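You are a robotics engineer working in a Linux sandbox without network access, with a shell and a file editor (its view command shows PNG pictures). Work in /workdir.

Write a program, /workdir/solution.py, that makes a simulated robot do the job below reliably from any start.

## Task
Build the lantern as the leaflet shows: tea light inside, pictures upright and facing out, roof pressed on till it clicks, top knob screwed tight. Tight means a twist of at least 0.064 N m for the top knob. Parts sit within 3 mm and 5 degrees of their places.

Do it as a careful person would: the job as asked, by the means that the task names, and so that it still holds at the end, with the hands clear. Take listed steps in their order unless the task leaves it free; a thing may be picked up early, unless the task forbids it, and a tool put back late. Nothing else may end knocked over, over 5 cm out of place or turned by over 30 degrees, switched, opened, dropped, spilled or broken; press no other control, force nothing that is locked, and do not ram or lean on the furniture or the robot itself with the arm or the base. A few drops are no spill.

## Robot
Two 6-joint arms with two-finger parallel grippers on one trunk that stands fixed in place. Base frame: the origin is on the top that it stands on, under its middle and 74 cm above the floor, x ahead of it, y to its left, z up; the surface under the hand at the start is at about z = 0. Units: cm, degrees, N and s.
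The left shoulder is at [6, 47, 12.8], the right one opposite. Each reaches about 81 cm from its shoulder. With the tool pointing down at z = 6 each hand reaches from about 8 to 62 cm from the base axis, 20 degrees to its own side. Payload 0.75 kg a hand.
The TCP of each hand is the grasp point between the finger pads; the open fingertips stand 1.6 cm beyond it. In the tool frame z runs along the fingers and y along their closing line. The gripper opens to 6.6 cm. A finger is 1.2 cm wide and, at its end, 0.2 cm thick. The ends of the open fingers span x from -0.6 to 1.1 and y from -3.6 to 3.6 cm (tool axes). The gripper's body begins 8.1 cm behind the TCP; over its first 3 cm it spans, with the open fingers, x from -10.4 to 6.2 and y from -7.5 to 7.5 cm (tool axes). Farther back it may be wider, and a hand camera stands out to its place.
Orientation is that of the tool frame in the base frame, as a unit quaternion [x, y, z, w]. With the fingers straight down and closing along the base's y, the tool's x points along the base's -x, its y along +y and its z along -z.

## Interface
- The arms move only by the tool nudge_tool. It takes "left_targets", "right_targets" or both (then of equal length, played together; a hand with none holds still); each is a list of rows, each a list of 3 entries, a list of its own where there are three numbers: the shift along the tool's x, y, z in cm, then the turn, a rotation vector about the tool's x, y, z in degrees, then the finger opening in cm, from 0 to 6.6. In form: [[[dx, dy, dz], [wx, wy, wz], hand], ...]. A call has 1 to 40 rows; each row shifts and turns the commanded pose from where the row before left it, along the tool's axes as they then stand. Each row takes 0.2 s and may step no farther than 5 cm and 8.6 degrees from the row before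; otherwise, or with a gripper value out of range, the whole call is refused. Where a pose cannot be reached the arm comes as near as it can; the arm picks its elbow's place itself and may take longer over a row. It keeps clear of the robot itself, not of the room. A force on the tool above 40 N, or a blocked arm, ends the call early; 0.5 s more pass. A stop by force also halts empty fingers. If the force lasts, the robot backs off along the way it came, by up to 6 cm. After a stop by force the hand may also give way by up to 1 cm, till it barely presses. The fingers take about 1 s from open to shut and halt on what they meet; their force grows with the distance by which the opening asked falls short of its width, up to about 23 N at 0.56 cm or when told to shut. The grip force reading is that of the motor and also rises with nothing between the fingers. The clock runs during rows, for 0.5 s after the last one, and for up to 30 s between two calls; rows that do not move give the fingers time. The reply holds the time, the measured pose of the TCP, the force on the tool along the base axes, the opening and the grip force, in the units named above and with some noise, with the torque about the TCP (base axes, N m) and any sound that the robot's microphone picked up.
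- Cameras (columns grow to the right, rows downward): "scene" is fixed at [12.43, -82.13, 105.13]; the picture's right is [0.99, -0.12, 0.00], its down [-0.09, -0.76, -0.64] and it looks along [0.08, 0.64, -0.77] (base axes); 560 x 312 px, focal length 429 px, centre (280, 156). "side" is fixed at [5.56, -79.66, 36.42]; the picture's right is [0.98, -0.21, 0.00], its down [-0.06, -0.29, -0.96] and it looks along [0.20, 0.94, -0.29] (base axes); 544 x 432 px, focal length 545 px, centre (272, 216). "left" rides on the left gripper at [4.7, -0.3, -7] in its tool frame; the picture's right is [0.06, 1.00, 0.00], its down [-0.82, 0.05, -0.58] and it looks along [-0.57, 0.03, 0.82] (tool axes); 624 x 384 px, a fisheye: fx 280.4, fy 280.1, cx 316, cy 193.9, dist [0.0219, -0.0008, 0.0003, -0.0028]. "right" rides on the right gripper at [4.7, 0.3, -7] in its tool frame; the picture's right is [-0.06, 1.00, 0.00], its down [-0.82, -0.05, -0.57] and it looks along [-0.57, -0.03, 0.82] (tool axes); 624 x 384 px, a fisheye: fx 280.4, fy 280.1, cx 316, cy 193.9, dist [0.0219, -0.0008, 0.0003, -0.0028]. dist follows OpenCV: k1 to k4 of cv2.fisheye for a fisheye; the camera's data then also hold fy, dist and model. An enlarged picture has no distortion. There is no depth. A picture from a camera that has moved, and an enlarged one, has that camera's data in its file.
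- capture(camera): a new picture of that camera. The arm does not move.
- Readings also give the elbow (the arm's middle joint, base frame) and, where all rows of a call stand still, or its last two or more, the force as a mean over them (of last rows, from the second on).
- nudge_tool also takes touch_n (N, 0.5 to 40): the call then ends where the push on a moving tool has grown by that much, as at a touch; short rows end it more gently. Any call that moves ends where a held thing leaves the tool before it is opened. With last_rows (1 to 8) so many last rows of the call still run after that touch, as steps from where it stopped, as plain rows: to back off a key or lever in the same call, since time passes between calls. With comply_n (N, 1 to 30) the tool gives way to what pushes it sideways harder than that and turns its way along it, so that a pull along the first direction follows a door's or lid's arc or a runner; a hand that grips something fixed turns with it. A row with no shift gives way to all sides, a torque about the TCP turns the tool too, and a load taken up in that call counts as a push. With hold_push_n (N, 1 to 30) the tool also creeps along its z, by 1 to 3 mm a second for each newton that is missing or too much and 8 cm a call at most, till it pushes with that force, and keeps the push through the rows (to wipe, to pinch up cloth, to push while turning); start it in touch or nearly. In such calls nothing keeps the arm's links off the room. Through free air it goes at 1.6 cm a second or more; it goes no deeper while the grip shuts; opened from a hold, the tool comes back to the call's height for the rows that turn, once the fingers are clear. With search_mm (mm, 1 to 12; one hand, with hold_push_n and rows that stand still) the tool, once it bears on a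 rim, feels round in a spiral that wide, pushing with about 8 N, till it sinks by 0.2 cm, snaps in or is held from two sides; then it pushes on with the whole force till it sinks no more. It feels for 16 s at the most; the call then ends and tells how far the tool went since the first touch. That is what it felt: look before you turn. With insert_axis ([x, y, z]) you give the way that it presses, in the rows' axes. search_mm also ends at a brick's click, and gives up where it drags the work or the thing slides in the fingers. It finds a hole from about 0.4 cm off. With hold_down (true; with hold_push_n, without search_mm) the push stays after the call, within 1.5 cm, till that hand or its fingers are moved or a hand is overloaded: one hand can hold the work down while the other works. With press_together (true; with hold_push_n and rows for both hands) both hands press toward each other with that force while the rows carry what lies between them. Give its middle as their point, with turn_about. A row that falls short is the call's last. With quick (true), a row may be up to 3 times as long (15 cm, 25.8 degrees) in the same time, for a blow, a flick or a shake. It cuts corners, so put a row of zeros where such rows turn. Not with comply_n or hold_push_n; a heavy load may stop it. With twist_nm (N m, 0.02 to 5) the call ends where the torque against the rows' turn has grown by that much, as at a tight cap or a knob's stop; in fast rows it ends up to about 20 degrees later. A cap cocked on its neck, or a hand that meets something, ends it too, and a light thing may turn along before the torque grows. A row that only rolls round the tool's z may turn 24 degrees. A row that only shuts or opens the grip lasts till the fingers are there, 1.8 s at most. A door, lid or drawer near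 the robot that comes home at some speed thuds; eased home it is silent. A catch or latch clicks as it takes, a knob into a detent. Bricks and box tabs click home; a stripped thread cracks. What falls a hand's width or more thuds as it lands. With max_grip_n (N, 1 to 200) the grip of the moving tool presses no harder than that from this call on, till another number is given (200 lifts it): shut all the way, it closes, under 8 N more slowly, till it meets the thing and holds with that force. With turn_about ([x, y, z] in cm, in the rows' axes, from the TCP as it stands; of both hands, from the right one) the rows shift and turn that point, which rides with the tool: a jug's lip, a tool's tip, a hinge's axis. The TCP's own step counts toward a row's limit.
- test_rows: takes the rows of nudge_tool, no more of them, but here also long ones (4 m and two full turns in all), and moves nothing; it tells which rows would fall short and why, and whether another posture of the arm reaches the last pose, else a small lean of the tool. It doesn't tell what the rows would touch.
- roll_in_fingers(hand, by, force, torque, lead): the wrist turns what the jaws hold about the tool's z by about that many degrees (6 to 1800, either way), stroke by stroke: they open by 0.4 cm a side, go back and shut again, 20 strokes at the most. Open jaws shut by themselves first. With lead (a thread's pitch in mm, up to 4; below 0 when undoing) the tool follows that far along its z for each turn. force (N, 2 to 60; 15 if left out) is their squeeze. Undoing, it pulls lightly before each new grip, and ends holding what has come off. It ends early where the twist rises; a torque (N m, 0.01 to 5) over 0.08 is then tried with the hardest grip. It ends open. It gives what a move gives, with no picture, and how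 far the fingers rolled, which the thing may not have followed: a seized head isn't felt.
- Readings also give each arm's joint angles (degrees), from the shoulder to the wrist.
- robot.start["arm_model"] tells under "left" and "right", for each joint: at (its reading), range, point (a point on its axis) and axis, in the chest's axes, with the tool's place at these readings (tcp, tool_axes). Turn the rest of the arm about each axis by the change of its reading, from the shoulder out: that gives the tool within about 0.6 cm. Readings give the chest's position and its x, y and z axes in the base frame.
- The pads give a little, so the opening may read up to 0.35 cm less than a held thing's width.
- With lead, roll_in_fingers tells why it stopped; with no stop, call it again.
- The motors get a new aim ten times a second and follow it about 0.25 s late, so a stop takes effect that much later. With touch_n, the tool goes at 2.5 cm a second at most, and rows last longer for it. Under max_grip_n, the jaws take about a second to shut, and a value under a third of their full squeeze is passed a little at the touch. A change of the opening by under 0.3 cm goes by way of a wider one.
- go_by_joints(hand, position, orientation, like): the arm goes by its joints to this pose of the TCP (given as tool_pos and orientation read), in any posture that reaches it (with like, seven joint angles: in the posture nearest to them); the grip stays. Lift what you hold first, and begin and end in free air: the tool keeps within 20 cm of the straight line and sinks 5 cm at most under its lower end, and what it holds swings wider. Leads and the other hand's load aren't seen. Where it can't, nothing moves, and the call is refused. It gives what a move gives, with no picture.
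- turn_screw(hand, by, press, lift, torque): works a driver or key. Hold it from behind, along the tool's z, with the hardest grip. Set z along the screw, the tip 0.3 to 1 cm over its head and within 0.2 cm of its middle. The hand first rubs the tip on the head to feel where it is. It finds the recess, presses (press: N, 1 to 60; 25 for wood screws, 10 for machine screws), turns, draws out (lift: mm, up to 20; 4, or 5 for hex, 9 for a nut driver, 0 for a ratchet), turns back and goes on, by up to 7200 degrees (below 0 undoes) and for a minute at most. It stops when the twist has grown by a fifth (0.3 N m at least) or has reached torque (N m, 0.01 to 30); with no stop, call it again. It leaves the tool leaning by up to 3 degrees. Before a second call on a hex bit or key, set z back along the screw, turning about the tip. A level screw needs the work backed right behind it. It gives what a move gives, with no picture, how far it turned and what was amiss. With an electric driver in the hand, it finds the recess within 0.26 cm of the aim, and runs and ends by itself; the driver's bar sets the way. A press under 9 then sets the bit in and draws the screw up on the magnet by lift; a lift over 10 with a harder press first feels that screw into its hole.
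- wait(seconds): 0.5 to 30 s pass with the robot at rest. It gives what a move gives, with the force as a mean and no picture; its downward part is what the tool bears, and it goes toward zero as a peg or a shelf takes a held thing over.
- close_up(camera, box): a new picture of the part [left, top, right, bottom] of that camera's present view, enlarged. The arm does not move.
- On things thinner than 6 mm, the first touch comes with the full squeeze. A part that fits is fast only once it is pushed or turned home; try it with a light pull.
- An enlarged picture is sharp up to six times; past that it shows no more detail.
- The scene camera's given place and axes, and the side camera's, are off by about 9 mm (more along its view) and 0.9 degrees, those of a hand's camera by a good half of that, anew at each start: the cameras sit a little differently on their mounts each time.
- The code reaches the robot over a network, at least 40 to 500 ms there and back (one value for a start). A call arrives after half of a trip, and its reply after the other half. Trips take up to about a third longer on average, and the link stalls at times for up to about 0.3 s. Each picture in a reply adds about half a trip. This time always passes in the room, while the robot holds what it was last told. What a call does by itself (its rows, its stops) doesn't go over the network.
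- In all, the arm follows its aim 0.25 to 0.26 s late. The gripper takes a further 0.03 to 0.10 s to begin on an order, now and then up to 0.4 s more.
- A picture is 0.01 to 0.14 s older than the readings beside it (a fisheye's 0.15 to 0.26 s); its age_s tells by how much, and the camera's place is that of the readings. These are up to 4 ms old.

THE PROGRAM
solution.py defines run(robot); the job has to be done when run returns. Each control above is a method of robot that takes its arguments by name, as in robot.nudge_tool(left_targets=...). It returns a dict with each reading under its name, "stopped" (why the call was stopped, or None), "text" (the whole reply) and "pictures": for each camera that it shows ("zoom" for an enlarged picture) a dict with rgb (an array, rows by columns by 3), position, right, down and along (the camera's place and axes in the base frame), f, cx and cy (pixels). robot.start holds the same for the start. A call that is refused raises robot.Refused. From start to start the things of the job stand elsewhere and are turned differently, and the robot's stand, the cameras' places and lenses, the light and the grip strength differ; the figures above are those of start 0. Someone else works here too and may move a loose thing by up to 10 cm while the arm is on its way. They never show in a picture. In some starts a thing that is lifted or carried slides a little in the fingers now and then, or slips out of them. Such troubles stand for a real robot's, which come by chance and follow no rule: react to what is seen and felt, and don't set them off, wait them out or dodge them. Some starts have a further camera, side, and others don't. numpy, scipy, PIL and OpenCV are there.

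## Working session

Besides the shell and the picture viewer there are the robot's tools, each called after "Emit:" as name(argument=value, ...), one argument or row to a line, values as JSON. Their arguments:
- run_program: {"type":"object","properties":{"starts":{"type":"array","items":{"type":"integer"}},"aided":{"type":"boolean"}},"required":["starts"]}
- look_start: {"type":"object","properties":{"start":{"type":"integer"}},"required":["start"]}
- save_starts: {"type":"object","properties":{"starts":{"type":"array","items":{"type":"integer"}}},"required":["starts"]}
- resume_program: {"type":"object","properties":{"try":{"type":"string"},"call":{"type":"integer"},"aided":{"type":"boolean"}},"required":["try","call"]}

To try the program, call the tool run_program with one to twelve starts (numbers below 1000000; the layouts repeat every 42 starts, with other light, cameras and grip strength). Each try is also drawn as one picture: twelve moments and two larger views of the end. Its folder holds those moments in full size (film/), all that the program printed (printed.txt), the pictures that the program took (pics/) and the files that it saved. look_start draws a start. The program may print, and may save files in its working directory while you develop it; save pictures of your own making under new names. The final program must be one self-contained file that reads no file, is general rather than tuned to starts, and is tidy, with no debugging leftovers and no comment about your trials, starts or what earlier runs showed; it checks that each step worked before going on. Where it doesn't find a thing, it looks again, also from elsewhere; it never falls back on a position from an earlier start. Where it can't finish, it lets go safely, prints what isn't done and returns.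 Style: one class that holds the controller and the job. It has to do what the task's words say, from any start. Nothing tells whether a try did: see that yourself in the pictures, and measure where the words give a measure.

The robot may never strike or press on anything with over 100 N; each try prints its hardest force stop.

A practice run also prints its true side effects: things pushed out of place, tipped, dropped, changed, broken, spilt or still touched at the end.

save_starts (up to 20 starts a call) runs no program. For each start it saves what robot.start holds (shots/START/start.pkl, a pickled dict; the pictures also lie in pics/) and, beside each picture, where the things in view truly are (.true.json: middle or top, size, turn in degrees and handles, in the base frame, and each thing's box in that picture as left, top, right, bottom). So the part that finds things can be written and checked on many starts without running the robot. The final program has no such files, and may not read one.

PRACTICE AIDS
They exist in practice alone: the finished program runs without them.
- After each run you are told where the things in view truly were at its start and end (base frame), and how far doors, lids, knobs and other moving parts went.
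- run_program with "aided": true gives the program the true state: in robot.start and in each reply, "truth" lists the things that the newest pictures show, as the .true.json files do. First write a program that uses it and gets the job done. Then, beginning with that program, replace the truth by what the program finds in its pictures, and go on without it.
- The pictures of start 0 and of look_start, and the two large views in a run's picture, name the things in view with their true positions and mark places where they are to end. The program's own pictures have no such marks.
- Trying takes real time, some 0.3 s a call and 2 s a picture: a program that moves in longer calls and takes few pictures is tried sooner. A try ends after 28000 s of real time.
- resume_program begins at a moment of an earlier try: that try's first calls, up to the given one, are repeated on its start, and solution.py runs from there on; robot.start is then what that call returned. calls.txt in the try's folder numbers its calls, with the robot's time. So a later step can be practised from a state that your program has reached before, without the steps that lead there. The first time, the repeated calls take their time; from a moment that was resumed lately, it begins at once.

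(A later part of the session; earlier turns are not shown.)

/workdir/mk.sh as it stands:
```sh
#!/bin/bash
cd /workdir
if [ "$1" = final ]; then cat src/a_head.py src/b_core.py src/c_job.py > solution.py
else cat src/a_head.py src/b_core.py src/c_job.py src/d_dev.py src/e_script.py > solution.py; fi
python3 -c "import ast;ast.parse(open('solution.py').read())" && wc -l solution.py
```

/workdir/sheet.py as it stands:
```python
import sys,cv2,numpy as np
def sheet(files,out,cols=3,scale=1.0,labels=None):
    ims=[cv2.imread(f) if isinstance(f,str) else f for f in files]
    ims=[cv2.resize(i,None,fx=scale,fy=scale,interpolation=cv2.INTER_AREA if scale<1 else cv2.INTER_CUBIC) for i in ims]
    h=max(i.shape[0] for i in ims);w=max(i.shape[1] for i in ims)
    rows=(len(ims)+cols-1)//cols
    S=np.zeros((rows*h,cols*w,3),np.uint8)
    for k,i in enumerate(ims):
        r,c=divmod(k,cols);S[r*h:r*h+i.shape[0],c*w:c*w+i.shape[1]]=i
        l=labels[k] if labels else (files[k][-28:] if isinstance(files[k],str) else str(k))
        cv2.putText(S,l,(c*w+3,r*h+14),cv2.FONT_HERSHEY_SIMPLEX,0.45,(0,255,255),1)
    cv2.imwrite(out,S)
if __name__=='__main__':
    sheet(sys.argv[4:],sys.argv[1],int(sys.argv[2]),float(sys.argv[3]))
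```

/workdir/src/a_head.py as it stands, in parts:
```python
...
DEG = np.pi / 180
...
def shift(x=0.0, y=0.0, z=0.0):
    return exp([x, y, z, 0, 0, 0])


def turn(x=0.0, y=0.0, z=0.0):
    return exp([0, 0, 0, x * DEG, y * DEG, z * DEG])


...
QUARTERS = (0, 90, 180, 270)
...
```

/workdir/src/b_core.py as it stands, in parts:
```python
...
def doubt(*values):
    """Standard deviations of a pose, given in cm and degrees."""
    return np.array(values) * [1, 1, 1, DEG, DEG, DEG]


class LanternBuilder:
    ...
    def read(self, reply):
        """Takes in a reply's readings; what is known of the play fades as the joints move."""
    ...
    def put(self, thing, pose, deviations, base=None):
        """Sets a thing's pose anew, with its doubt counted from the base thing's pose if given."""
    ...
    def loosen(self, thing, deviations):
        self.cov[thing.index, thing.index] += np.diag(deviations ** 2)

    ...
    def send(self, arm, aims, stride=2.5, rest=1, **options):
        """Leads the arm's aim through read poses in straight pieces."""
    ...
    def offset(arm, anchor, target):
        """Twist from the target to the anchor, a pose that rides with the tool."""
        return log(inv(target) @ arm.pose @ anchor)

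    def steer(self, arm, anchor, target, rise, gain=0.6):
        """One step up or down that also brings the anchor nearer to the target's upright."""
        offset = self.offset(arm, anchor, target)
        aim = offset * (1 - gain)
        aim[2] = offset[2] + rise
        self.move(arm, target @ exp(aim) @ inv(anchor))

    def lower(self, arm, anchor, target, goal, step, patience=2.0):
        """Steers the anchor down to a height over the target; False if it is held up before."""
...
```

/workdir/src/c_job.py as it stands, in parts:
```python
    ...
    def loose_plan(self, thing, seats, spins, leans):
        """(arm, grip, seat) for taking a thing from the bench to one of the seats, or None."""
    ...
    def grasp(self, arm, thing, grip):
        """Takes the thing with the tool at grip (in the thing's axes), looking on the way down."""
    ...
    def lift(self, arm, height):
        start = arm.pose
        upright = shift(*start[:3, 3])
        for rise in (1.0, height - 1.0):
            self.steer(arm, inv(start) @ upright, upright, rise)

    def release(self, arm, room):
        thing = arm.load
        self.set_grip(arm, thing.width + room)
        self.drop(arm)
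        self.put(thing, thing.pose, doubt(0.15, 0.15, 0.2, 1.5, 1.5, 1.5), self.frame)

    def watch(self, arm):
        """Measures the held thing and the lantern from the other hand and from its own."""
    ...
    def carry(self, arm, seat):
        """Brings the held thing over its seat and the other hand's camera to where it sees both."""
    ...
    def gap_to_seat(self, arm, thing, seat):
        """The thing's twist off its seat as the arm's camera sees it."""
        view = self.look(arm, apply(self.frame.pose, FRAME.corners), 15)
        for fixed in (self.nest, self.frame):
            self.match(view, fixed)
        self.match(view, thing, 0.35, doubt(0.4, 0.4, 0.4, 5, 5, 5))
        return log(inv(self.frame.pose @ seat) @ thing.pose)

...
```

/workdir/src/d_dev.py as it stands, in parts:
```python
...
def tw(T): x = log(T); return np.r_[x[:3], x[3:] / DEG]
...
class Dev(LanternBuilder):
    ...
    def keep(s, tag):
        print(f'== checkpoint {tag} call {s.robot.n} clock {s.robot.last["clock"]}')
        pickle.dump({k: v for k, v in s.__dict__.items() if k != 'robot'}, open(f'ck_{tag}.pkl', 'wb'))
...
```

```bash
cd /workdir && sed -n '/checkpoint survey/,/checkpoint panel1/p' runs/017_start0/printed.txt | cut -c1-140
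```

```text
== checkpoint survey call 16 clock 44.9
   m[19] l f1178 tea light ok sup 0.85 n 160 chi 2 [-0.14  0.31 -0.02  0.03  0.5   0.73]
    st[20] -2.00 off [ 0.38 -0.29  5.05 -0.27 -0.83 -0.51] lag [-0.51  0.24 -0.77] F [1.0, -2.1, 4.2] 5.89
    st[21] -0.93 off [ 0.04 -0.06  4.12 -0.16 -0.23 -0.08] lag [-0.41  0.2  -0.77] F [0.1, -2.1, 3.3] 5.89
    st[22] -0.37 off [-0.03  0.02  3.56 -0.04 -0.09 -0.1 ] lag [-0.36  0.16 -0.58] F [-0.4, 2.0, 0.6] 5.89
    st[23] -0.20 off [-0.08 -0.    3.38 -0.04  0.15  0.12] lag [-0.31  0.17 -0.6 ] F [0.4, -2.3, 3.8] 5.89
   m[24] l f1078 tea light ok sup 0.77 n 165 chi 1 [ 0.06  0.11 -0.03  0.19  0.31 -3.67]
    st[25] -1.14 off [-0.16 -0.11  2.38 -0.04 -0.1  -0.4 ] lag [-0.21  0.25 -0.72] F [0.2, -0.8, 4.7] 5.89
    st[26] -0.53 off [-0.1  -0.08  1.79 -0.05  0.04 -0.07] lag [-0.18  0.3  -0.66] F [-0.3, -1.4, 5.1] 5.89
    st[27] -0.20 off [-0.09  0.09  1.41  0.07  0.18 -0.08] lag [-0.13  0.18 -0.48] F [0.0, -0.6, 4.2] 5.89
   m[28] l f980 tea light ok sup 0.68 n 165 chi 1 [ 0.03  0.05 -0.01  0.32 -0.03  3.16]
    st[29] -0.85 off [0.02 0.04 0.6  0.3  0.08 0.68] lag [-0.19  0.18 -0.51] F [1.2, -0.7, 3.3] 5.89
    st[30] -0.36 off [ 0.08  0.02  0.3   0.18 -0.02  0.56] lag [-0.25  0.18 -0.57] F [1.3, -1.0, 4.2] 5.89
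    st[31] -0.20 off [ 0.04  0.02  0.   -0.04  0.01  0.09] lag [-0.26  0.17 -0.48] F [1.1, -0.7, 3.5] 5.89
    st[33]  1.00 off [-0.21  0.51  0.08  1.39  0.53  0.02] lag [-0.   -0.31  0.5 ] F [0.0, -1.5, -7.5] 3.59
    st[34]  4.00 off [-0.15  0.3   4.05  0.68  0.27 -0.02] lag [ 0.07 -0.35  0.53] F [-0.8, -0.5, -6.5] 3.59
   m[37] r f491 nest      ok sup 0.65 n 185 chi 3 [ 0.56 -0.45  0.39 -0.09 -0.6  -0.45]
   m[37] r f491 frame     ok sup 0.80 n 460 chi 34 [ 0.11  0.08 -0.16  0.23  0.62  0.38]
   m[37] r f491 tea light NO sup 0.22 n 90 chi 17 [ 0.34 -0.18 -3.02  0.48 11.75  0.04]
   m[38] l f562 nest      ok sup 0.70 n 50 chi 3 [-0.84  0.24 -0.28  0.67  0.47 -0.12]
   m[38] l f562 frame     ok sup 0.70 n 294 chi 37 [ 0.16 -0.02 -0.03 -0.35  0.8   0.1 ]
   m[38] l f562 tea light ok sup 0.69 n 128 chi 0 [ 0.01  0.01  0.   -0.24  0.92  2.41]
    st[39] -2.00 off [ 0.35 -0.12  9.49 -0.08 -0.13  0.34] lag [-0.29  0.17 -0.38] F [1.6, -2.6, 3.8] 3.59
    st[40] -2.00 off [ 0.06  0.06  7.27 -0.05  0.01  0.07] lag [-0.25  0.08 -0.18] F [3.1, -6.4, 3.8] 3.59
    st[41] -2.00 off [ 0.03  0.09  5.64 -0.26 -0.   -0.27] lag [-0.29  0.02 -0.57] F [1.3, -2.9, 3.0] 3.59
    st[42] -2.00 off [-0.08  0.14  3.53 -0.15  0.08  0.08] lag [-0.22 -0.08 -0.47] F [0.0, 0.7, 2.5] 3.59
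    st[43] -1.29 off [-0.01 -0.05  2.34 -0.26  0.01  0.37] lag [-0.25  0.03 -0.58] F [0.6, -1.6, 3.7] 3.59
    st[44] -0.58 off [-0.    0.01  1.69 -0.14  0.04  0.12] lag [-0.26  0.   -0.52] F [2.0, -1.6, 2.6] 3.59
    st[45] -0.20 off [-0.01 -0.01  1.5  -0.26  0.05  0.1 ] lag [-0.26  0.01 -0.54] F [0.8, -2.2, 3.2] 3.59
    st[46] -0.20 off [-0.1   0.25  1.02  0.79  0.5  -0.12] lag [-0.18 -0.2  -0.25] F [-3.5, 8.4, -0.4] 3.59
   m[47] r f773 nest      ok sup 0.85 n 182 chi 15 [-0.08 -0.08  0.2   0.13  0.24 -0.02]
   m[47] r f773 frame     ok sup 0.84 n 269 chi 49 [ 0.05  0.08 -0.18 -0.27  0.11  0.21]
   m[47] r f773 tea light ok sup 0.94 n 26 chi 1 [-0.12 -0.25  0.05 -0.38  0.12  0.09]
   m[48] l f471 nest      ok sup 0.88 n 18 chi 2 [-0.02 -0.07  0.04 -0.22 -0.26 -0.01]
   m[48] l f471 frame     ok sup 0.98 n 97 chi 33 [-0.12 -0.07 -0.01 -0.09  0.22  0.21]
   m[48] l f471 tea light ok sup 0.75 n 129 chi 0 [ 0.01  0.01  0.02 -0.02 -0.24 -1.52]
    st[49] -0.30 off [ 0.05 -0.12  0.98  0.17  0.09 -0.31] lag [-0.26 -0.05 -0.51] F [0.5, -1.6, 3.4] 3.59
    st[50] -0.30 off [-0.02 -0.13  0.73  0.06  0.1  -0.32] lag [-0.23  0.04 -0.56] F [2.0, -1.4, 3.3] 3.59
    st[51] -0.30 off [-0.06  0.02  0.17 -0.06  0.01  0.12] lag [-0.18 -0.03 -0.31] F [-1.1, 4.5, 1.3] 3.59
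    st[52] -0.20 off [-0.07  0.04  0.11  0.06  0.01  0.01] lag [-0.13 -0.05 -0.45] F [-2.5, 6.0, 2.2] 3.59
    st[53] -0.20 off [-0.07  0.04  0.11  0.06  0.01  0.01] lag [-0.09 -0.06 -0.64] F [-1.5, 6.8, 3.4] 3.59
    st[54] -0.20 off [-0.06  0.    0.09 -0.05  0.01  0.  ] lag [-0.05 -0.05 -0.83] F [-1.3, 4.3, 6.1] 3.59
    st[56]  1.00 off [-0.07  0.16  0.17  0.7   0.22  0.15] lag [-0.12 -0.17  0.32] F [-1.8, 4.5, -3.5] 4.64
    st[57] 10.00 off [-0.19  0.08  9.29  1.8   0.6   0.35] lag [-0.01 -0.12  1.17] F [0.3, -1.0, -6.0] 4.59
   m[58] l f464 nest      ok sup 0.99 n 41 chi 1 [-0.17  0.06 -0.07  0.18 -0.13 -0.26]
   m[58] l f464 frame     ok sup 0.75 n 410 chi 10 [-0.07  0.03  0.01 -0.22  0.04  0.09]
   m[58] l f464 tea light ok sup 0.94 n 132 chi 10 [-0.2   0.16  0.5   0.17  0.97 -0.28]
[-0.13  0.1   0.26 -0.    0.01 -0.01]
== checkpoint light call 58 clock 97.4
   m[61] l f752 rack      ok sup 0.80 n 42 chi 1 [ 0.49 -0.25  0.32 -0.47 -0.49  0.4 ]
   m[61] l f752 panel     ok sup 0.98 n 40 chi 7 [-0.03  0.07 -0.14  0.25 -0.38  0.19]
    st[62] -1.60 off [ 0.36 -0.16  5.18  0.43  0.53 -0.04] lag [ 0.23 -0.1  -0.79] F [0.6, -0.2, 3.6] 2.49
    st[63] -1.01 off [ 0.2  -0.11  4.01 -0.03 -0.11 -0.07] lag [ 0.25 -0.12 -0.61] F [0.4, -0.6, 3.5] 2.49
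    st[64] -0.31 off [-0.01  0.1   3.56  0.06 -0.04 -0.09] lag [ 0.16  0.   -0.47] F [0.2, 0.0, 3.2] 2.49
    st[65] -0.20 off [-0.01  0.08  3.33  0.16  0.04 -0.1 ] lag [ 0.17  0.03 -0.44] F [0.3, -0.2, 4.9] 2.49
   m[66] l f649 rack      ok sup 0.97 n 29 chi 0 [ 0.1  -0.05  0.11 -0.12 -0.21 -0.08]
   m[66] l f649 panel     ok sup 0.91 n 44 chi 4 [ 0.02 -0.02 -0.09  0.13 -0.27  0.25]
    st[67] -1.09 off [-0.04  0.09  2.28 -0.    0.05 -0.04] lag [ 0.12  0.09 -0.49] F [0.4, -0.9, 3.3] 2.49
    st[68] -0.47 off [-0.07  0.04  1.85  0.02  0.05  0.02] lag [ 0.07  0.08 -0.52] F [0.6, -2.2, 4.6] 2.49
    st[69] -0.21 off [-0.05  0.04  1.53  0.03  0.05  0.01] lag [ 0.06  0.1  -0.41] F [0.9, -1.5, 4.3] 2.49
   m[70] l f574 rack      ok sup 0.97 n 31 chi 1 [ 0.12 -0.01  0.1  -0.06 -0.02  0.11]
   m[70] l f574 panel     ok sup 0.96 n 50 chi 1 [-0.01 -0.01 -0.04  0.02 -0.07 -0.06]
    st[71] -0.89 off [-0.05  0.13  0.64 -0.01 -0.04 -0.04] lag [-0.01  0.21 -0.45] F [0.3, -1.1, 3.3] 2.49
    st[72] -0.38 off [ 0.07 -0.01  0.29  0.02 -0.04 -0.13] lag [ 0.09  0.15 -0.49] F [1.1, -0.8, 3.5] 2.49
    st[73] -0.20 off [-0.02  0.03  0.1   0.2   0.12 -0.06] lag [ 0.07  0.16 -0.5 ] F [1.5, -1.5, 4.2] 2.49
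    st[74] -0.20 off [ 0.04 -0.06 -0.1  -0.04 -0.11  0.26] lag [ 0.1   0.11 -0.5 ] F [-0.5, 0.7, 1.5] 2.49
    st[76]  1.00 off [-0.04  0.13  0.29  0.73  0.37 -0.05] lag [ 0.1  -0.11  0.28] F [2.2, -1.0, -5.1] 0.17
    st[77]  4.00 off [-0.28  0.25  4.13  0.23  0.42  0.21] lag [ 0.43 -0.3   0.47] F [0.0, 0.6, -6.3] 0.17
   m[80] r f432 nest      ok sup 0.79 n 151 chi 2 [-0.51  0.41  0.36  0.71  0.13  0.17]
   m[80] r f432 frame     ok sup 0.90 n 478 chi 8 [ 0.    0.05  0.02 -0.24  0.47  0.03]
   m[80] r f432 panel     ok sup 0.52 n 56 chi 0 [-0.02 -0.1  -0.2   2.5   0.22  0.58]
   m[81] l f782 nest      ok sup 0.95 n 43 chi 9 [-0.22  0.23 -0.33  0.53  0.52 -0.11]
   m[81] l f782 frame     ok sup 0.66 n 461 chi 7 [-0.05 -0.   -0.04 -0.16 -0.17  0.02]
   m[81] l f782 panel     ok sup 0.98 n 37 chi 8 [-0.03  0.13 -0.    0.   -0.04  0.34]
    st[82] -1.25 off [-0.04 -0.1   9.73  0.92  0.05  0.36] lag [ 0.13 -0.18 -0.18] F [2.2, -3.7, 3.3] 0.17
    st[83] -0.49 off [-0.13 -0.04  9.05  0.57  0.04  0.2 ] lag [ 0.08 -0.06  0.  ] F [2.8, -6.2, 3.8] 0.17
    st[84] -0.20 off [-0.04 -0.05  8.7   0.34 -0.31  0.08] lag [ 0.03 -0.04  0.16] F [3.7, -7.7, 3.8] 0.17
   m[85] r f492 nest      ok sup 0.76 n 155 chi 7 [-0.   -0.03 -0.03  0.36  0.27  0.11]
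   m[85] r f492 frame     ok sup 0.91 n 481 chi 6 [-0.02  0.03  0.05 -0.18  0.05 -0.01]
   m[85] r f492 panel     ok sup 0.62 n 58 chi 0 [-0.01 -0.05  0.01 -0.41  0.19  0.08]
   m[86] l f697 nest      ok sup 0.80 n 54 chi 3 [ 0.09  0.03 -0.03  0.13 -0.14 -0.04]
   m[86] l f697 frame     ok sup 0.73 n 383 chi 5 [-0.04  0.01  0.01 -0.17  0.15  0.03]
   m[86] l f697 panel     ok sup 0.97 n 37 chi 2 [-0.01  0.02  0.    0.11  0.05 -0.03]
    st[87] -0.30 off [-0.05 -0.16  8.12 -0.24 -0.32 -0.05] lag [-0.06  0.01  0.48] F [1.8, -6.2, 0.0] 0.17
    st[88] -0.30 off [-0.03 -0.05  7.76 -0.12 -0.33 -0.19] lag [-0.04  0.05  0.53] F [3.9, -11.5, 3.3] 0.17
    st[89] -0.20 off [-0.02 -0.06  7.43 -0.23 -0.33 -0.09] lag [-0.06  0.08  0.66] F [5.7, -12.5, 2.4] 0.17
   m[90] r f530 nest      ok sup 0.72 n 147 chi 3 [ 0.04 -0.   -0.    0.21  0.06 -0.  ]
   m[90] r f530 frame     ok sup 0.89 n 455 chi 2 [-0.    0.02  0.02 -0.09  0.06 -0.12]
   m[90] r f530 panel     ok sup 0.70 n 51 chi 0 [ 0.02  0.01 -0.01 -0.23  0.03 -0.19]
   m[91] l f645 nest      ok sup 0.98 n 43 chi 2 [ 0.02  0.06 -0.    0.12 -0.09  0.02]
   m[91] l f645 frame     ok sup 0.74 n 354 chi 2 [ 0.   -0.01  0.01 -0.17  0.08 -0.01]
   m[91] l f645 panel     ok sup 0.85 n 36 chi 0 [-0.01  0.    0.    0.01 -0.08 -0.02]
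    st[92] -0.80 off [ 0.07  0.09  6.75  0.16 -0.2  -0.21] lag [0.01 0.02 0.54] F [4.1, -12.7, 1.8] 0.17
    st[93] -0.80 off [-0.01  0.04  5.99  0.06  0.13 -0.03] lag [0.   0.03 0.49] F [3.4, -12.0, 1.4] 0.17
    st[94] -0.80 off [-0.03 -0.04  5.42 -0.04  0.36  0.04] lag [-0.05  0.02  0.25] F [3.4, -9.5, 1.7] 0.17
    st[95] -0.80 off [-0.1  -0.04  4.81 -0.14  0.69 -0.01] lag [-0.07  0.03  0.05] F [2.6, -6.3, 3.1] 0.17
    st[96] -0.80 off [-0.12 -0.08  4.58 -0.14  0.69 -0.02] lag [-0.12  0.06 -0.52] F [0.2, -1.9, 3.5] 0.17
    st[97] -0.80 off [-0.04 -0.05  3.68 -0.13  0.68 -0.07] lag [-0.13  0.   -0.43] F [-0.1, -0.8, 2.6] 0.17
    st[98] -0.80 off [ 0.09 -0.03  2.98 -0.02  0.1  -0.07] lag [-0.14 -0.07 -0.53] F [0.1, -2.0, 3.8] 0.17
    st[99] -0.80 off [-0.   -0.03  2.17 -0.01  0.09  0.  ] lag [-0.17 -0.04 -0.53] F [0.3, -1.1, 3.8] 0.17
    st[100] -0.80 off [-0.02  0.01  1.33 -0.    0.09 -0.04] lag [-0.15 -0.02 -0.49] F [1.3, -1.4, 3.8] 0.17
    st[101] -0.74 off [ 0.15 -0.01  0.7  -0.01 -0.37 -0.04] lag [-0.16 -0.11 -0.59] F [0.7, -1.6, 3.0] 0.17
    st[102] -0.36 off [ 0.03 -0.04  0.12 -0.11 -0.14  0.03] lag [-0.19 -0.09 -0.37] F [1.6, -4.5, 5.0] 0.17
    st[104]  1.00 off [-0.04  0.12  0.42  0.7   0.34  0.05] lag [-0.07 -0.27  0.34] F [-2.0, 6.7, -3.3] 1.72
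    st[105]  4.00 off [-0.08 -0.    3.77  1.09  0.31  0.22] lag [-0.02 -0.2   1.  ] F [-0.2, -1.3, -4.8] 1.72
   m[106] r f676 nest      ok sup 0.67 n 122 chi 1 [ 0.09 -0.01 -0.    0.06 -0.03 -0.06]
   m[106] r f676 frame     ok sup 0.83 n 434 chi 6 [-0.05 -0.01  0.   -0.07  0.   -0.15]
   m[106] r f676 panel     ok sup 0.66 n 38 chi 0 [-0.04  0.04  0.18 -0.06 -1.59 -0.3 ]
[-0.03  0.08  0.05  0.01  0.    0.01]
== checkpoint panel0 call 106 clock 156.4
   m[109] r f776 rack      ok sup 0.97 n 61 chi 0 [ 0.12  0.1   0.15  0.04 -0.11 -0.16]
   m[109] r f776 panel     ok sup 0.97 n 40 chi 3 [ 0.01 -0.03 -0.09  0.25  0.31 -0.02]
    st[110] -1.64 off [-0.07 -0.1   5.12 -0.33  0.26  0.16] lag [-0.16 -0.11 -0.47] F [0.9, 1.0, 3.7] 2.48
    st[111] -0.97 off [-0.06 -0.11  4.21 -0.18  0.09  0.07] lag [-0.19 -0.17 -0.53] F [0.3, 1.0, 3.9] 2.48
    st[112] -0.43 off [-0.02 -0.05  3.82 -0.19  0.08  0.02] lag [-0.18 -0.16 -0.56] F [2.1, 1.3, 4.0] 2.48
    st[113] -0.20 off [-0.01 -0.06  3.53 -0.2   0.08  0.05] lag [-0.18 -0.18 -0.47] F [-0.3, 0.7, 3.6] 2.48
   m[114] r f671 rack      ok sup 0.94 n 72 chi 5 [-0.03  0.02  0.04 -0.03  0.66  0.22]
   m[114] r f671 panel     ok sup 0.94 n 40 chi 1 [-0.   -0.   -0.05  0.09  0.09  0.1 ]
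    st[115] -1.22 off [-0.1   0.15  2.28 -0.11  0.14 -0.23] lag [-0.26 -0.01 -0.43] F [1.2, 0.3, 2.8] 2.48
    st[116] -0.47 off [-0.14  0.12  1.83  0.05 -0.04 -0.19] lag [-0.37  0.04 -0.45] F [1.2, 1.0, 4.2] 2.48
    st[117] -0.20 off [-0.03  0.    1.58  0.03 -0.04 -0.16] lag [-0.35 -0.01 -0.39] F [1.2, 0.4, 3.9] 2.48
    st[118] -0.20 off [ 0.07 -0.04  1.29  0.1  -0.12 -0.14] lag [-0.27 -0.06 -0.3 ] F [1.4, 1.1, 4.0] 2.48
   m[119] r f582 rack      ok sup 0.96 n 86 chi 2 [-0.05 -0.02  0.13  0.22 -0.07 -0.08]
   m[119] r f582 panel     ok sup 0.99 n 40 chi 3 [-0.01 -0.01 -0.07  0.02 -0.01  0.04]
    st[120] -0.75 off [ 0.06 -0.04  0.6  -0.02  0.08 -0.11] lag [-0.2  -0.06 -0.4 ] F [0.2, 0.6, 3.3] 2.48
    st[121] -0.36 off [-0.01 -0.1   0.27  0.04  0.16 -0.16] lag [-0.22 -0.15 -0.43] F [1.3, 1.3, 4.5] 2.48
    st[122] -0.20 off [-0.02 -0.08  0.08  0.04  0.14  0.02] lag [-0.23 -0.18 -0.43] F [0.7, 0.4, 4.3] 2.48
    st[123] -0.20 off [-0.01 -0.09 -0.11  0.02  0.13  0.04] lag [-0.21 -0.24 -0.44] F [1.5, 1.9, 4.1] 2.48
    st[125]  1.00 off [-0.02 -0.37  0.15 -0.79  0.69 -0.05] lag [-0.19  0.22  0.44] F [1.2, 0.0, -5.3] 0.17
    st[126]  4.00 off [ 0.03 -0.31  4.04 -0.93  0.92 -0.14] lag [-0.23  0.39  0.58] F [0.7, 0.3, -5.8] 0.17
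   m[129] l f455 nest      ok sup 0.68 n 119 chi 4 [-0.47 -0.49  0.19 -0.1   1.23  0.09]
   m[129] l f455 frame     ok sup 0.82 n 431 chi 14 [ 0.05  0.05  0.14 -0.07  0.08 -0.38]
   m[129] l f455 panel     ok sup 0.75 n 58 chi 0 [ 0.   -0.21 -0.02 -0.18  0.09 -0.05]
   m[130] r f798 nest      ok sup 0.83 n 46 chi 4 [ 0.16  0.31  0.09  0.56 -0.31  0.08]
   m[130] r f798 frame     ok sup 0.63 n 328 chi 4 [-0.    0.    0.01  0.14 -0.22 -0.24]
   m[130] r f798 panel     ok sup 0.96 n 18 chi 3 [-0.    0.07 -0.01 -0.1  -0.24  0.05]
    st[131] -0.97 off [-0.07 -0.3   9.84 -0.22  0.49  0.12] lag [-0.06 -0.2   0.04] F [1.9, 4.5, 3.8] 0.17
    st[132] -0.55 off [-0.04 -0.09  9.22  0.14 -0.14  0.08] lag [-0.12 -0.2   0.11] F [2.1, 4.3, 3.7] 0.17
    st[133] -0.20 off [ 0.07  0.1   8.47  0.55 -0.35  0.14] lag [-0.07 -0.14  0.65] F [4.0, 11.3, 3.4] 0.17
   m[134] l f502 nest      ok sup 0.68 n 145 chi 4 [-0.01  0.08 -0.02 -0.14  0.03 -0.02]
   m[134] l f502 frame     ok sup 0.83 n 424 chi 9 [ 0.05 -0.04  0.07  0.05  0.05 -0.09]
   m[134] l f502 panel     ok sup 0.89 n 57 chi 1 [-0.07 -0.05  0.06 -0.16  0.12 -0.39]
   m[135] r f723 nest      ok sup 0.96 n 31 chi 5 [ 0.11  0.09  0.06  0.16 -0.26 -0.06]
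   m[135] r f723 frame     ok sup 0.62 n 300 chi 0 [-0.01  0.    0.01  0.07  0.03  0.03]
   m[135] r f723 panel     ok sup 0.99 n 18 chi 1 [ 0.01  0.01 -0.    0.14 -0.13 -0.01]
    st[136] -0.30 off [ 0.02  0.04  7.98  0.47 -0.37 -0.18] lag [-0.1  -0.18  0.86] F [4.4, 12.9, 3.4] 0.17
    st[137] -0.30 off [-0.09  0.02  7.55  0.45 -0.04 -0.05] lag [-0.18 -0.21  1.  ] F [5.1, 15.0, 3.0] 0.17
    st[138] -0.20 off [-0.12  0.03  7.28  0.02  0.21 -0.15] lag [-0.24 -0.17  1.06] F [5.6, 14.4, 2.6] 0.17
   m[139] l f539 nest      ok sup 0.78 n 132 chi 3 [-0.06  0.07 -0.04 -0.08  0.05 -0.07]
   m[139] l f539 frame     ok sup 0.75 n 406 chi 8 [ 0.04 -0.04  0.05  0.03  0.06 -0.04]
   m[139] l f539 panel     ok sup 0.81 n 51 chi 0 [-0.01 -0.03 -0.   -0.14  0.12 -0.15]
   m[140] r f672 nest      ok sup 0.79 n 24 chi 9 [ 0.    0.06  0.12  0.14 -0.19 -0.18]
   m[140] r f672 frame     ok sup 0.65 n 283 chi 5 [ 0.02  0.   -0.05  0.09  0.08  0.15]
   m[140] r f672 panel     ok sup 0.99 n 15 chi 1 [-0.   -0.01  0.    0.06 -0.15 -0.01]
    st[141] -0.80 off [-0.01  0.04  6.54 -0.1   0.09 -0.07] lag [-0.2  -0.12  0.98] F [5.7, 13.3, 3.0] 0.17
    st[142] -0.80 off [ 0.01  0.06  5.71 -0.19  0.02 -0.15] lag [-0.18 -0.06  1.02] F [4.9, 14.5, 2.5] 0.17
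    st[143] -0.80 off [ 0.01  0.05  5.18 -0.36  0.01  0.07] lag [-0.18  0.    0.75] F [3.6, 10.1, 2.9] 0.17
    st[144] -0.80 off [-0.06 -0.07  4.77 -0.63  0.26 -0.04] lag [-0.21 -0.02  0.36] F [2.0, 6.4, 2.5] 0.17
    st[145] -0.80 off [-0.03  0.    4.49 -0.55  0.18 -0.02] lag [-0.2   0.05 -0.16] F [-0.1, 3.1, 3.8] 0.17
    st[146] -0.80 off [-0.04 -0.05  3.68 -0.14  0.12  0.11] lag [-0.23 -0.01 -0.15] F [-0.8, -1.5, 1.8] 0.17
    st[147] -0.80 off [-0.05 -0.09  3.01 -0.48  0.11  0.03] lag [-0.25 -0.02 -0.27] F [0.7, 1.8, 2.7] 0.17
    st[148] -0.80 off [-0.03 -0.08  2.26 -0.33  0.12  0.  ] lag [-0.26 -0.04 -0.32] F [0.0, 1.9, 3.4] 0.17
    st[149] -0.80 off [-0.02  0.12  1.32  0.32 -0.01  0.06] lag [-0.26  0.04 -0.18] F [0.3, 0.4, 2.4] 0.17
    st[150] -0.73 off [-0.02 -0.    0.33  0.3  -0.01 -0.02] lag [-0.28 -0.03  0.08] F [2.1, 4.4, 1.8] 0.17
    st[151] -0.20 off [-0.03 -0.05  0.29  0.14 -0.02 -0.01] lag [-0.3  -0.09 -0.08] F [0.3, 2.2, 3.8] 0.17
    st[152] -0.20 off [-0.05 -0.08  0.2   0.05  0.05  0.08] lag [-0.34 -0.15 -0.19] F [2.4, 5.1, 6.2] 0.17
    st[153] -0.20 off [-0.06 -0.1   0.19 -0.2   0.12  0.01] lag [-0.36 -0.18 -0.38] F [2.6, 7.7, 10.3] 0.17
    st[154] -0.20 off [-0.06 -0.12  0.19 -0.36  0.11  0.1 ] lag [-0.39 -0.22 -0.58] F [3.8, 8.0, 12.7] 0.17
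    st[155] -0.20 off [-0.07 -0.14  0.19 -0.61  0.18  0.12] lag [-0.42 -0.25 -0.77] F [2.9, 8.3, 12.1] 0.17
    st[156] -0.20 off [-0.04 -0.14  0.19 -0.61  0.19  0.04] lag [-0.42 -0.29 -0.97] F [1.3, 5.1, 13.5] 0.17
    st[158]  1.00 off [-0.08 -0.27  0.26 -0.98  0.25  0.04] lag [-0.18  0.21  0.59] F [-2.4, -7.4, -2.4] 1.69
    st[159]  4.00 off [ 0.03  0.08  3.39 -1.48  0.44 -0.33] lag [-0.25  0.01  1.47] F [-0.6, 0.7, -5.0] 1.69
   m[160] l f692 nest      ok sup 0.55 n 121 chi 4 [-0.01 -0.14 -0.08 -0.14  0.09  0.08]
   m[160] l f692 frame     ok sup 0.71 n 381 chi 17 [-0.    0.07  0.11  0.01 -0.1   0.05]
[ 0.18  0.23 -0.62  0.01 -0.01  0.  ]
== checkpoint panel1 call 160 clock 218.9
```

View /workdir/runs/017_start0/film.png

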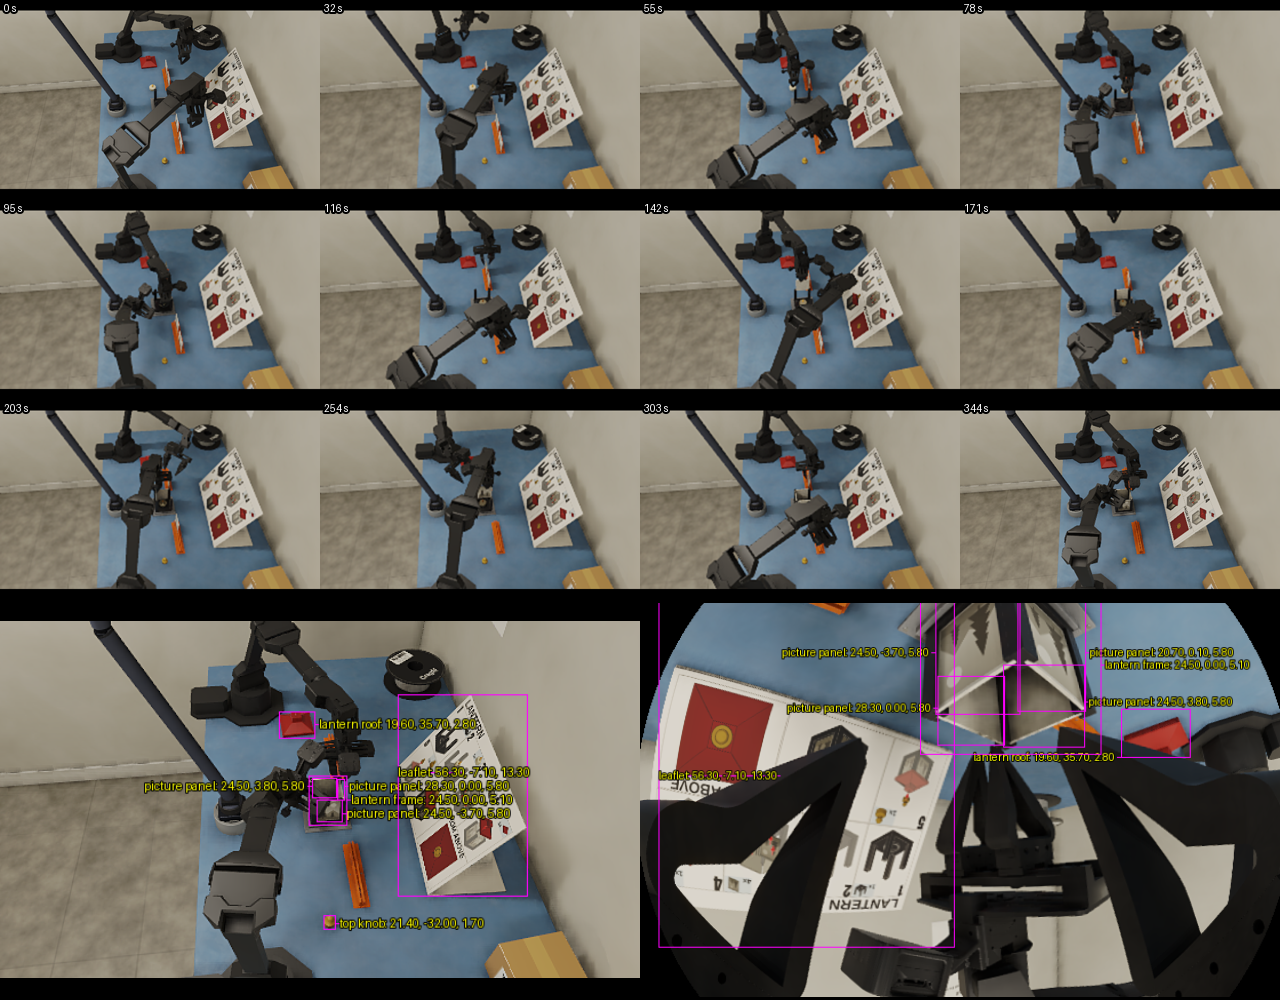

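```bash
cd /workdir && cat > src/e_script.py <<'EOF'
RESUME = ('/workdir/runs/017_start0/ck_panel3.pkl', 264)
def script(s):
    for p in s.panels: s.put(p, s.frame.pose @ p.seat, doubt(.05,.05,.03,.3,.3,.3), s.frame)
    thing = s.roof
    arm, grip, seat = s.loose_plan(thing, [shift(z=9.2) @ turn(z=yaw) for yaw in QUARTERS], QUARTERS, [0, -10, 10, -20, 20])
    print(arm.name, tw(grip), tw(seat))
    s.grasp(arm, thing, grip)
    s.carry(arm, seat)
    s.lower(arm, thing.in_hand, s.frame.pose @ seat, 1.5, 2); s.watch(arm)
    s.keep('roofhover')
    s.lower(arm, thing.in_hand, s.frame.pose @ seat, -1.5, 0.25, 0.7); s.watch(arm)
    print(s.offset(arm, thing.in_hand, s.frame.pose @ seat))
    s.keep('rooftouch')
    for i in range(8):
        s.steer(arm, thing.in_hand, s.frame.pose @ seat, -0.3)
    s.watch(arm)
    print(s.offset(arm, thing.in_hand, s.frame.pose @ seat))
EOF
./mk.sh; python3 sheet.py tmp/a.jpg 2 1.0 runs/017_start0/ov/0037* runs/017_start0/ov/0038* runs/017_start0/ov/0047* runs/017_start0/ov/0048*
```

```text
1147 solution.py
```

Emit:
resume_program(
  try="017_start0",
  call=264,
)

```text
start 0: the program ran to its end; ended at 406 s after 53 calls; force stops 0; side effects: ln roof is still touched; picture: runs/018_start0/film.png
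truly, at the start (base frame, cm): electric tea light middle [20.2, 13.3, 2.0], turned -21.0 degrees; picture panel middle [29.5, 25.0, 4.4], turned -90.0 degrees; picture panel middle [29.5, 15.0, 4.4], turned -90.0 degrees; picture panel middle [29.5, -15.0, 4.4], turned -90.0 degrees; picture panel middle [29.5, -25.0, 4.4], turned -90.0 degrees; lantern roof middle [19.6, 35.7, 2.8], turned -87.0 degrees; top knob middle [21.4, -32.0, 1.7], turned -175.0 degrees; lantern frame middle [24.5, 0.0, 5.1], turned -90.0 degrees; leaflet middle [56.3, -7.1, 13.3], turned -93.0 degrees
truly, at the end (base frame, cm): electric tea light middle [24.6, 0.0, 3.8], turned -20.0 degrees; picture panel middle [24.5, 3.7, 5.7], turned 180.0 degrees; picture panel middle [28.4, -0.1, 5.7], turned 90.0 degrees; picture panel middle [24.6, -3.8, 5.7], turned 0.0 degrees; picture panel middle [20.8, 0.0, 5.7], turned -90.0 degrees; lantern roof middle [24.6, -0.1, 11.9], turned 0.0 degrees; top knob middle [21.4, -32.0, 1.7], turned -175.0 degrees; lantern frame middle [24.6, -0.1, 5.1], turned -90.0 degrees; leaflet middle [56.3, -7.1, 13.3], turned -93.0 degrees
1.02 -0.15  0.22 -0.09] lag [ 0.05  0.07 -0.48] F [-0.3, 1.2, 2.8] 2.92
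    st[300] -0.25 off [ 0.04 -0.07  0.59 -0.15  0.24 -0.12] lag [-0.02  0.11 -0.31] F [2.3, -3.6, 3.1] 2.92
    st[301] -0.25 off [0.03 0.02 0.11 0.22 0.   0.04] lag [-0.03  0.09 -0.08] F [3.4, -6.1, 2.9] 2.92
  [302] nudge_tool: None heard: snap
    st[302] -0.25 off [-0.02  0.07 -0.04  0.35  0.12  0.13] lag [-0.01  0.05 -0.17] F [3.5, -6.6, 4.9] 2.92
    st[303] -0.25 off [ 0.03  0.01 -0.07 -0.2  -0.09  0.3 ] lag [-0.03  0.03 -0.4 ] F [5.4, -7.9, 11.3] 2.96
    st[304] -0.25 off [ 0.04 -0.   -0.07 -0.31 -0.09  0.31] lag [-0.05  0.02 -0.65] F [5.0, -7.7, 12.4] 2.96
    st[305] -0.25 off [ 0.03 -0.   -0.07 -0.31 -0.09  0.31] lag [-0.06  0.   -0.9 ] F [0.6, -0.6, 9.3] 2.96
   m[306] r f713 nest      ok sup 0.90 n 189 chi 2 [-0.02 -0.06  0.    0.07  0.1  -0.06]
   m[306] r f713 frame     ok sup 0.77 n 118 chi 5 [ 0.07 -0.01 -0.02 -0.08  0.02 -0.08]
   m[306] r f713 roof      ok sup 0.86 n 201 chi 1 [ 0.03  0.01  0.08  0.24 -0.17 -0.32]
   m[307] l f601 roof      ok sup 0.99 n 131 chi 9 [-0.05  0.05  0.03  0.17  0.1  -0.14]
[ 0.03  0.02  0.01 -0.   -0.    0.  ]
== checkpoint rooftouch call 307 clock 397.4
    st[308] -0.30 off [ 0.04  0.01 -0.   -0.08 -0.25  0.02] lag [-0.08 -0.   -1.19] F [4.2, -6.6, 15.8] 2.96
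    st[309] -0.30 off [ 0.03 -0.03 -0.01 -0.55 -0.1  -0.06] lag [-0.1  -0.01 -1.49] F [2.7, -3.8, 18.4] 2.97
    st[310] -0.30 off [ 0.03 -0.03 -0.02 -0.65 -0.1   0.06] lag [-0.12 -0.01 -1.78] F [-1.5, 5.9, 15.6] 2.97
    st[311] -0.30 off [ 0.04 -0.07 -0.01 -0.77 -0.21  0.08] lag [-0.13  0.02 -2.09] F [1.7, -0.1, 22.2] 2.97
    st[312] -0.30 off [ 0.04 -0.08 -0.02 -0.77 -0.21  0.08] lag [-0.15  0.05 -2.39] F [-2.0, 5.0, 21.1] 2.97
    st[313] -0.30 off [ 0.03 -0.09 -0.02 -0.76 -0.09  0.08] lag [-0.18  0.1  -2.69] F [-0.5, 3.3, 24.2] 2.97
    st[314] -0.30 off [ 0.04 -0.09 -0.03 -0.65 -0.09  0.07] lag [-0.2   0.15 -2.98] F [-3.9, 11.1, 22.6] 2.97
    st[315] -0.30 off [ 0.03 -0.07 -0.04 -0.3   0.03  0.04] lag [-0.23  0.2  -3.27] F [-7.2, 15.1, 22.5] 2.97
   m[316] r f710 nest      ok sup 0.86 n 190 chi 2 [-0.04 -0.02  0.    0.06  0.07  0.05]
   m[316] r f710 frame     ok sup 0.78 n 118 chi 7 [ 0.06 -0.05  0.   -0.02  0.02  0.03]
   m[316] r f710 roof      ok sup 0.83 n 201 chi 1 [-0.02  0.04  0.06  0.19 -0.13 -0.01]
   m[317] l f600 roof      ok sup 0.99 n 132 chi 5 [ 0.    0.04  0.03  0.22 -0.    0.05]
[-0.   -0.01  0.01 -0.   -0.    0.  ]
calls 317 pictures 11 cpu 3 clock 405.7
```

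View /workdir/tmp/a.jpg

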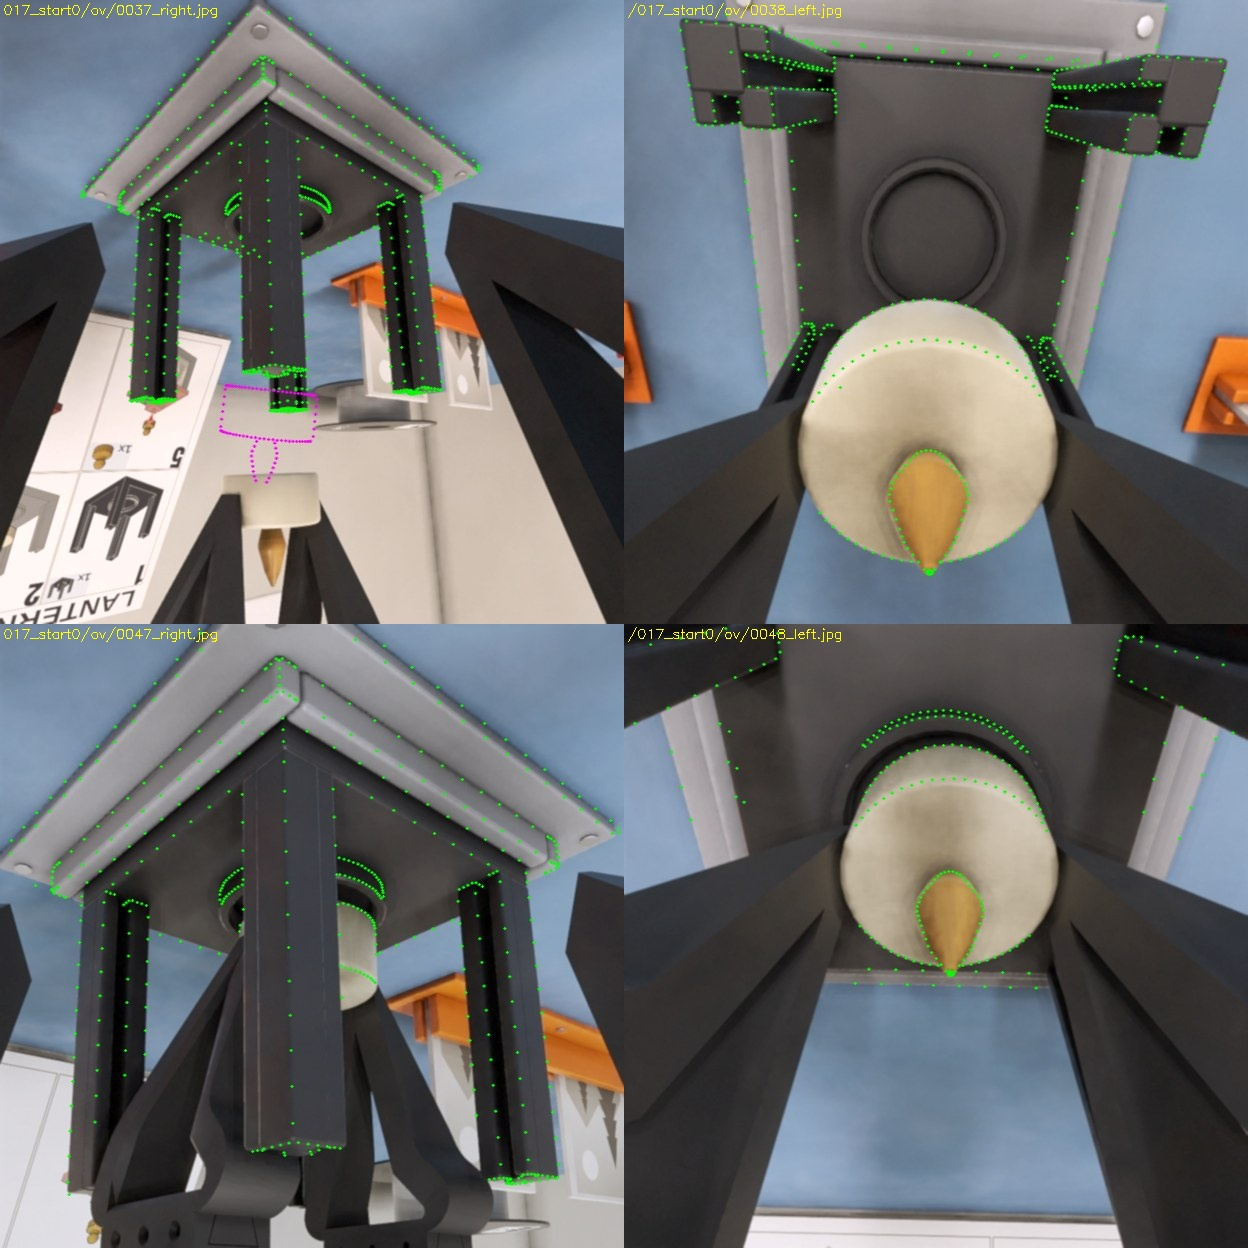

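```bash
cd /workdir && cat > src/e_script.py <<'EOF'
RESUME = ('/workdir/runs/018_start0/ck_rooftouch.pkl', 307)
def script(s):
    arm = s.arms[0]
    arm.aim = shift(z=0.6) @ arm.aim; s.send(arm, [arm.aim])
    s.release(arm, 1.6); s.lift(arm, 6)
    s.roof.seat = shift(z=9.2)
    print(s.gap_to_seat(s.arms[1], s.roof, s.roof.seat))
    thing = s.knob
    arm, grip, seat = s.loose_plan(thing, [shift(z=13.7) @ turn(z=yaw) for yaw in range(0, 360, 15)], range(0, 360, 15), [0])
    print(arm.name, tw(grip), tw(seat))
    s.grasp(arm, thing, grip)
    s.carry(arm, seat)
    s.lower(arm, thing.in_hand, s.frame.pose @ seat, 2.0, 2); s.watch(arm)
    print('in hand', tw(thing.in_hand), 'roof', tw(inv(s.frame.pose) @ s.roof.pose), 'roll', arm.angles / DEG)
    s.knob.seat = seat
    s.keep('knobhover')
    s.lower(arm, thing.in_hand, s.frame.pose @ seat, -0.5, 0.25, 0.6); s.watch(arm)
    print(s.offset(arm, thing.in_hand, s.frame.pose @ seat))
    s.keep('knobtouch')
    for i in range(4):
        r = s.robot.roll_in_fingers(hand=arm.name, by=360, force=15, torque=0.08, lead=1.5); s.read(r); arm.aim = arm.read
        print(r['text']); print(s.offset(arm, thing.in_hand, s.frame.pose @ seat))
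        s.loosen(thing, doubt(.1, .1, .3, 1, 1, 1))
        s.watch(arm)
        print(s.offset(arm, thing.in_hand, s.frame.pose @ seat))
EOF
./mk.sh
```

```text
1155 solution.py
```

Emit:
resume_program(
  try="018_start0",
  call=307,
)

```text
start 0: the program ran to its end; ended at 412 s after 8 calls; force stops 0; side effects: none; picture: runs/019_start0/film.png
truly, at the start (base frame, cm): electric tea light middle [20.2, 13.3, 2.0], turned -21.0 degrees; picture panel middle [29.5, 25.0, 4.4], turned -90.0 degrees; picture panel middle [29.5, 15.0, 4.4], turned -90.0 degrees; picture panel middle [29.5, -15.0, 4.4], turned -90.0 degrees; picture panel middle [29.5, -25.0, 4.4], turned -90.0 degrees; lantern roof middle [19.6, 35.7, 2.8], turned -87.0 degrees; top knob middle [21.4, -32.0, 1.7], turned -175.0 degrees; lantern frame middle [24.5, 0.0, 5.1], turned -90.0 degrees; leaflet middle [56.3, -7.1, 13.3], turned -93.0 degrees
truly, at the end (base frame, cm): electric tea light middle [24.5, 0.1, 3.8], turned -20.0 degrees; picture panel middle [24.5, 3.8, 5.8], turned -180.0 degrees; picture panel middle [28.3, 0.0, 5.8], turned 90.0 degrees; picture panel middle [24.6, -3.8, 5.8], turned 0.0 degrees; picture panel middle [20.7, 0.0, 5.8], turned -90.0 degrees; lantern roof middle [24.5, 0.0, 11.9], turned 0.0 degrees; top knob middle [21.4, -32.0, 1.7], turned -175.0 degrees; lantern frame middle [24.5, 0.0, 5.1], turned -90.0 degrees; leaflet middle [56.3, -7.1, 13.3], turned -93.0 degrees
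    st[310]  1.00 off [-0.03  0.29  0.03  1.02  0.13 -0.21] lag [ 0.01 -0.08  0.52] F [-6.8, 12.8, -3.6] 4.53
    st[311]  5.00 off [-0.02  0.08  5.02  0.56  0.07 -0.54] lag [-0.01 -0.03  0.49] F [-8.2, 15.0, -5.0] 4.53
   m[312] r f799 nest      ok sup 0.90 n 192 chi 2 [-0.04  0.01  0.    0.07  0.06  0.11]
   m[312] r f799 frame     ok sup 0.77 n 122 chi 4 [ 0.05  0.    0.   -0.09 -0.04 -0.01]
   m[312] r f799 roof      ok sup 0.94 n 176 chi 3 [-0.01  0.25 -0.13  0.75  0.13  0.31]
[-0.01  0.01  0.02 -0.   -0.    0.  ]
right [  0.1    0.     1.86   0.   180.     0.  ] [  0.    0.   13.7  -0.   -0.  -90. ]
   m[315] r f1349 top knob  NO sup 0.49 n 200 chi 1 [-0.08  0.32  0.14  0.11  0.1  -6.08]
Traceback (most recent call last):
  File "solution.py", line 1125, in run
    script(s)
    ~~~~~~^^^
  File "solution.py", line 1141, in script
    s.grasp(arm, thing, grip)
    ~~~~~~~^^^^^^^^^^^^^^^^^^
  File "solution.py", line 946, in grasp
    raise RuntimeError(f"the {thing.name} is not where it was")
RuntimeError: the top knob is not where it was

calls 315 pictures 2 cpu 1 clock 411.6
```

```bash
cd /workdir && python3 sheet.py tmp/a.jpg 2 1.0 runs/019_start0/ov/0312* runs/019_start0/ov/0315*
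```

```text
(no output)
```

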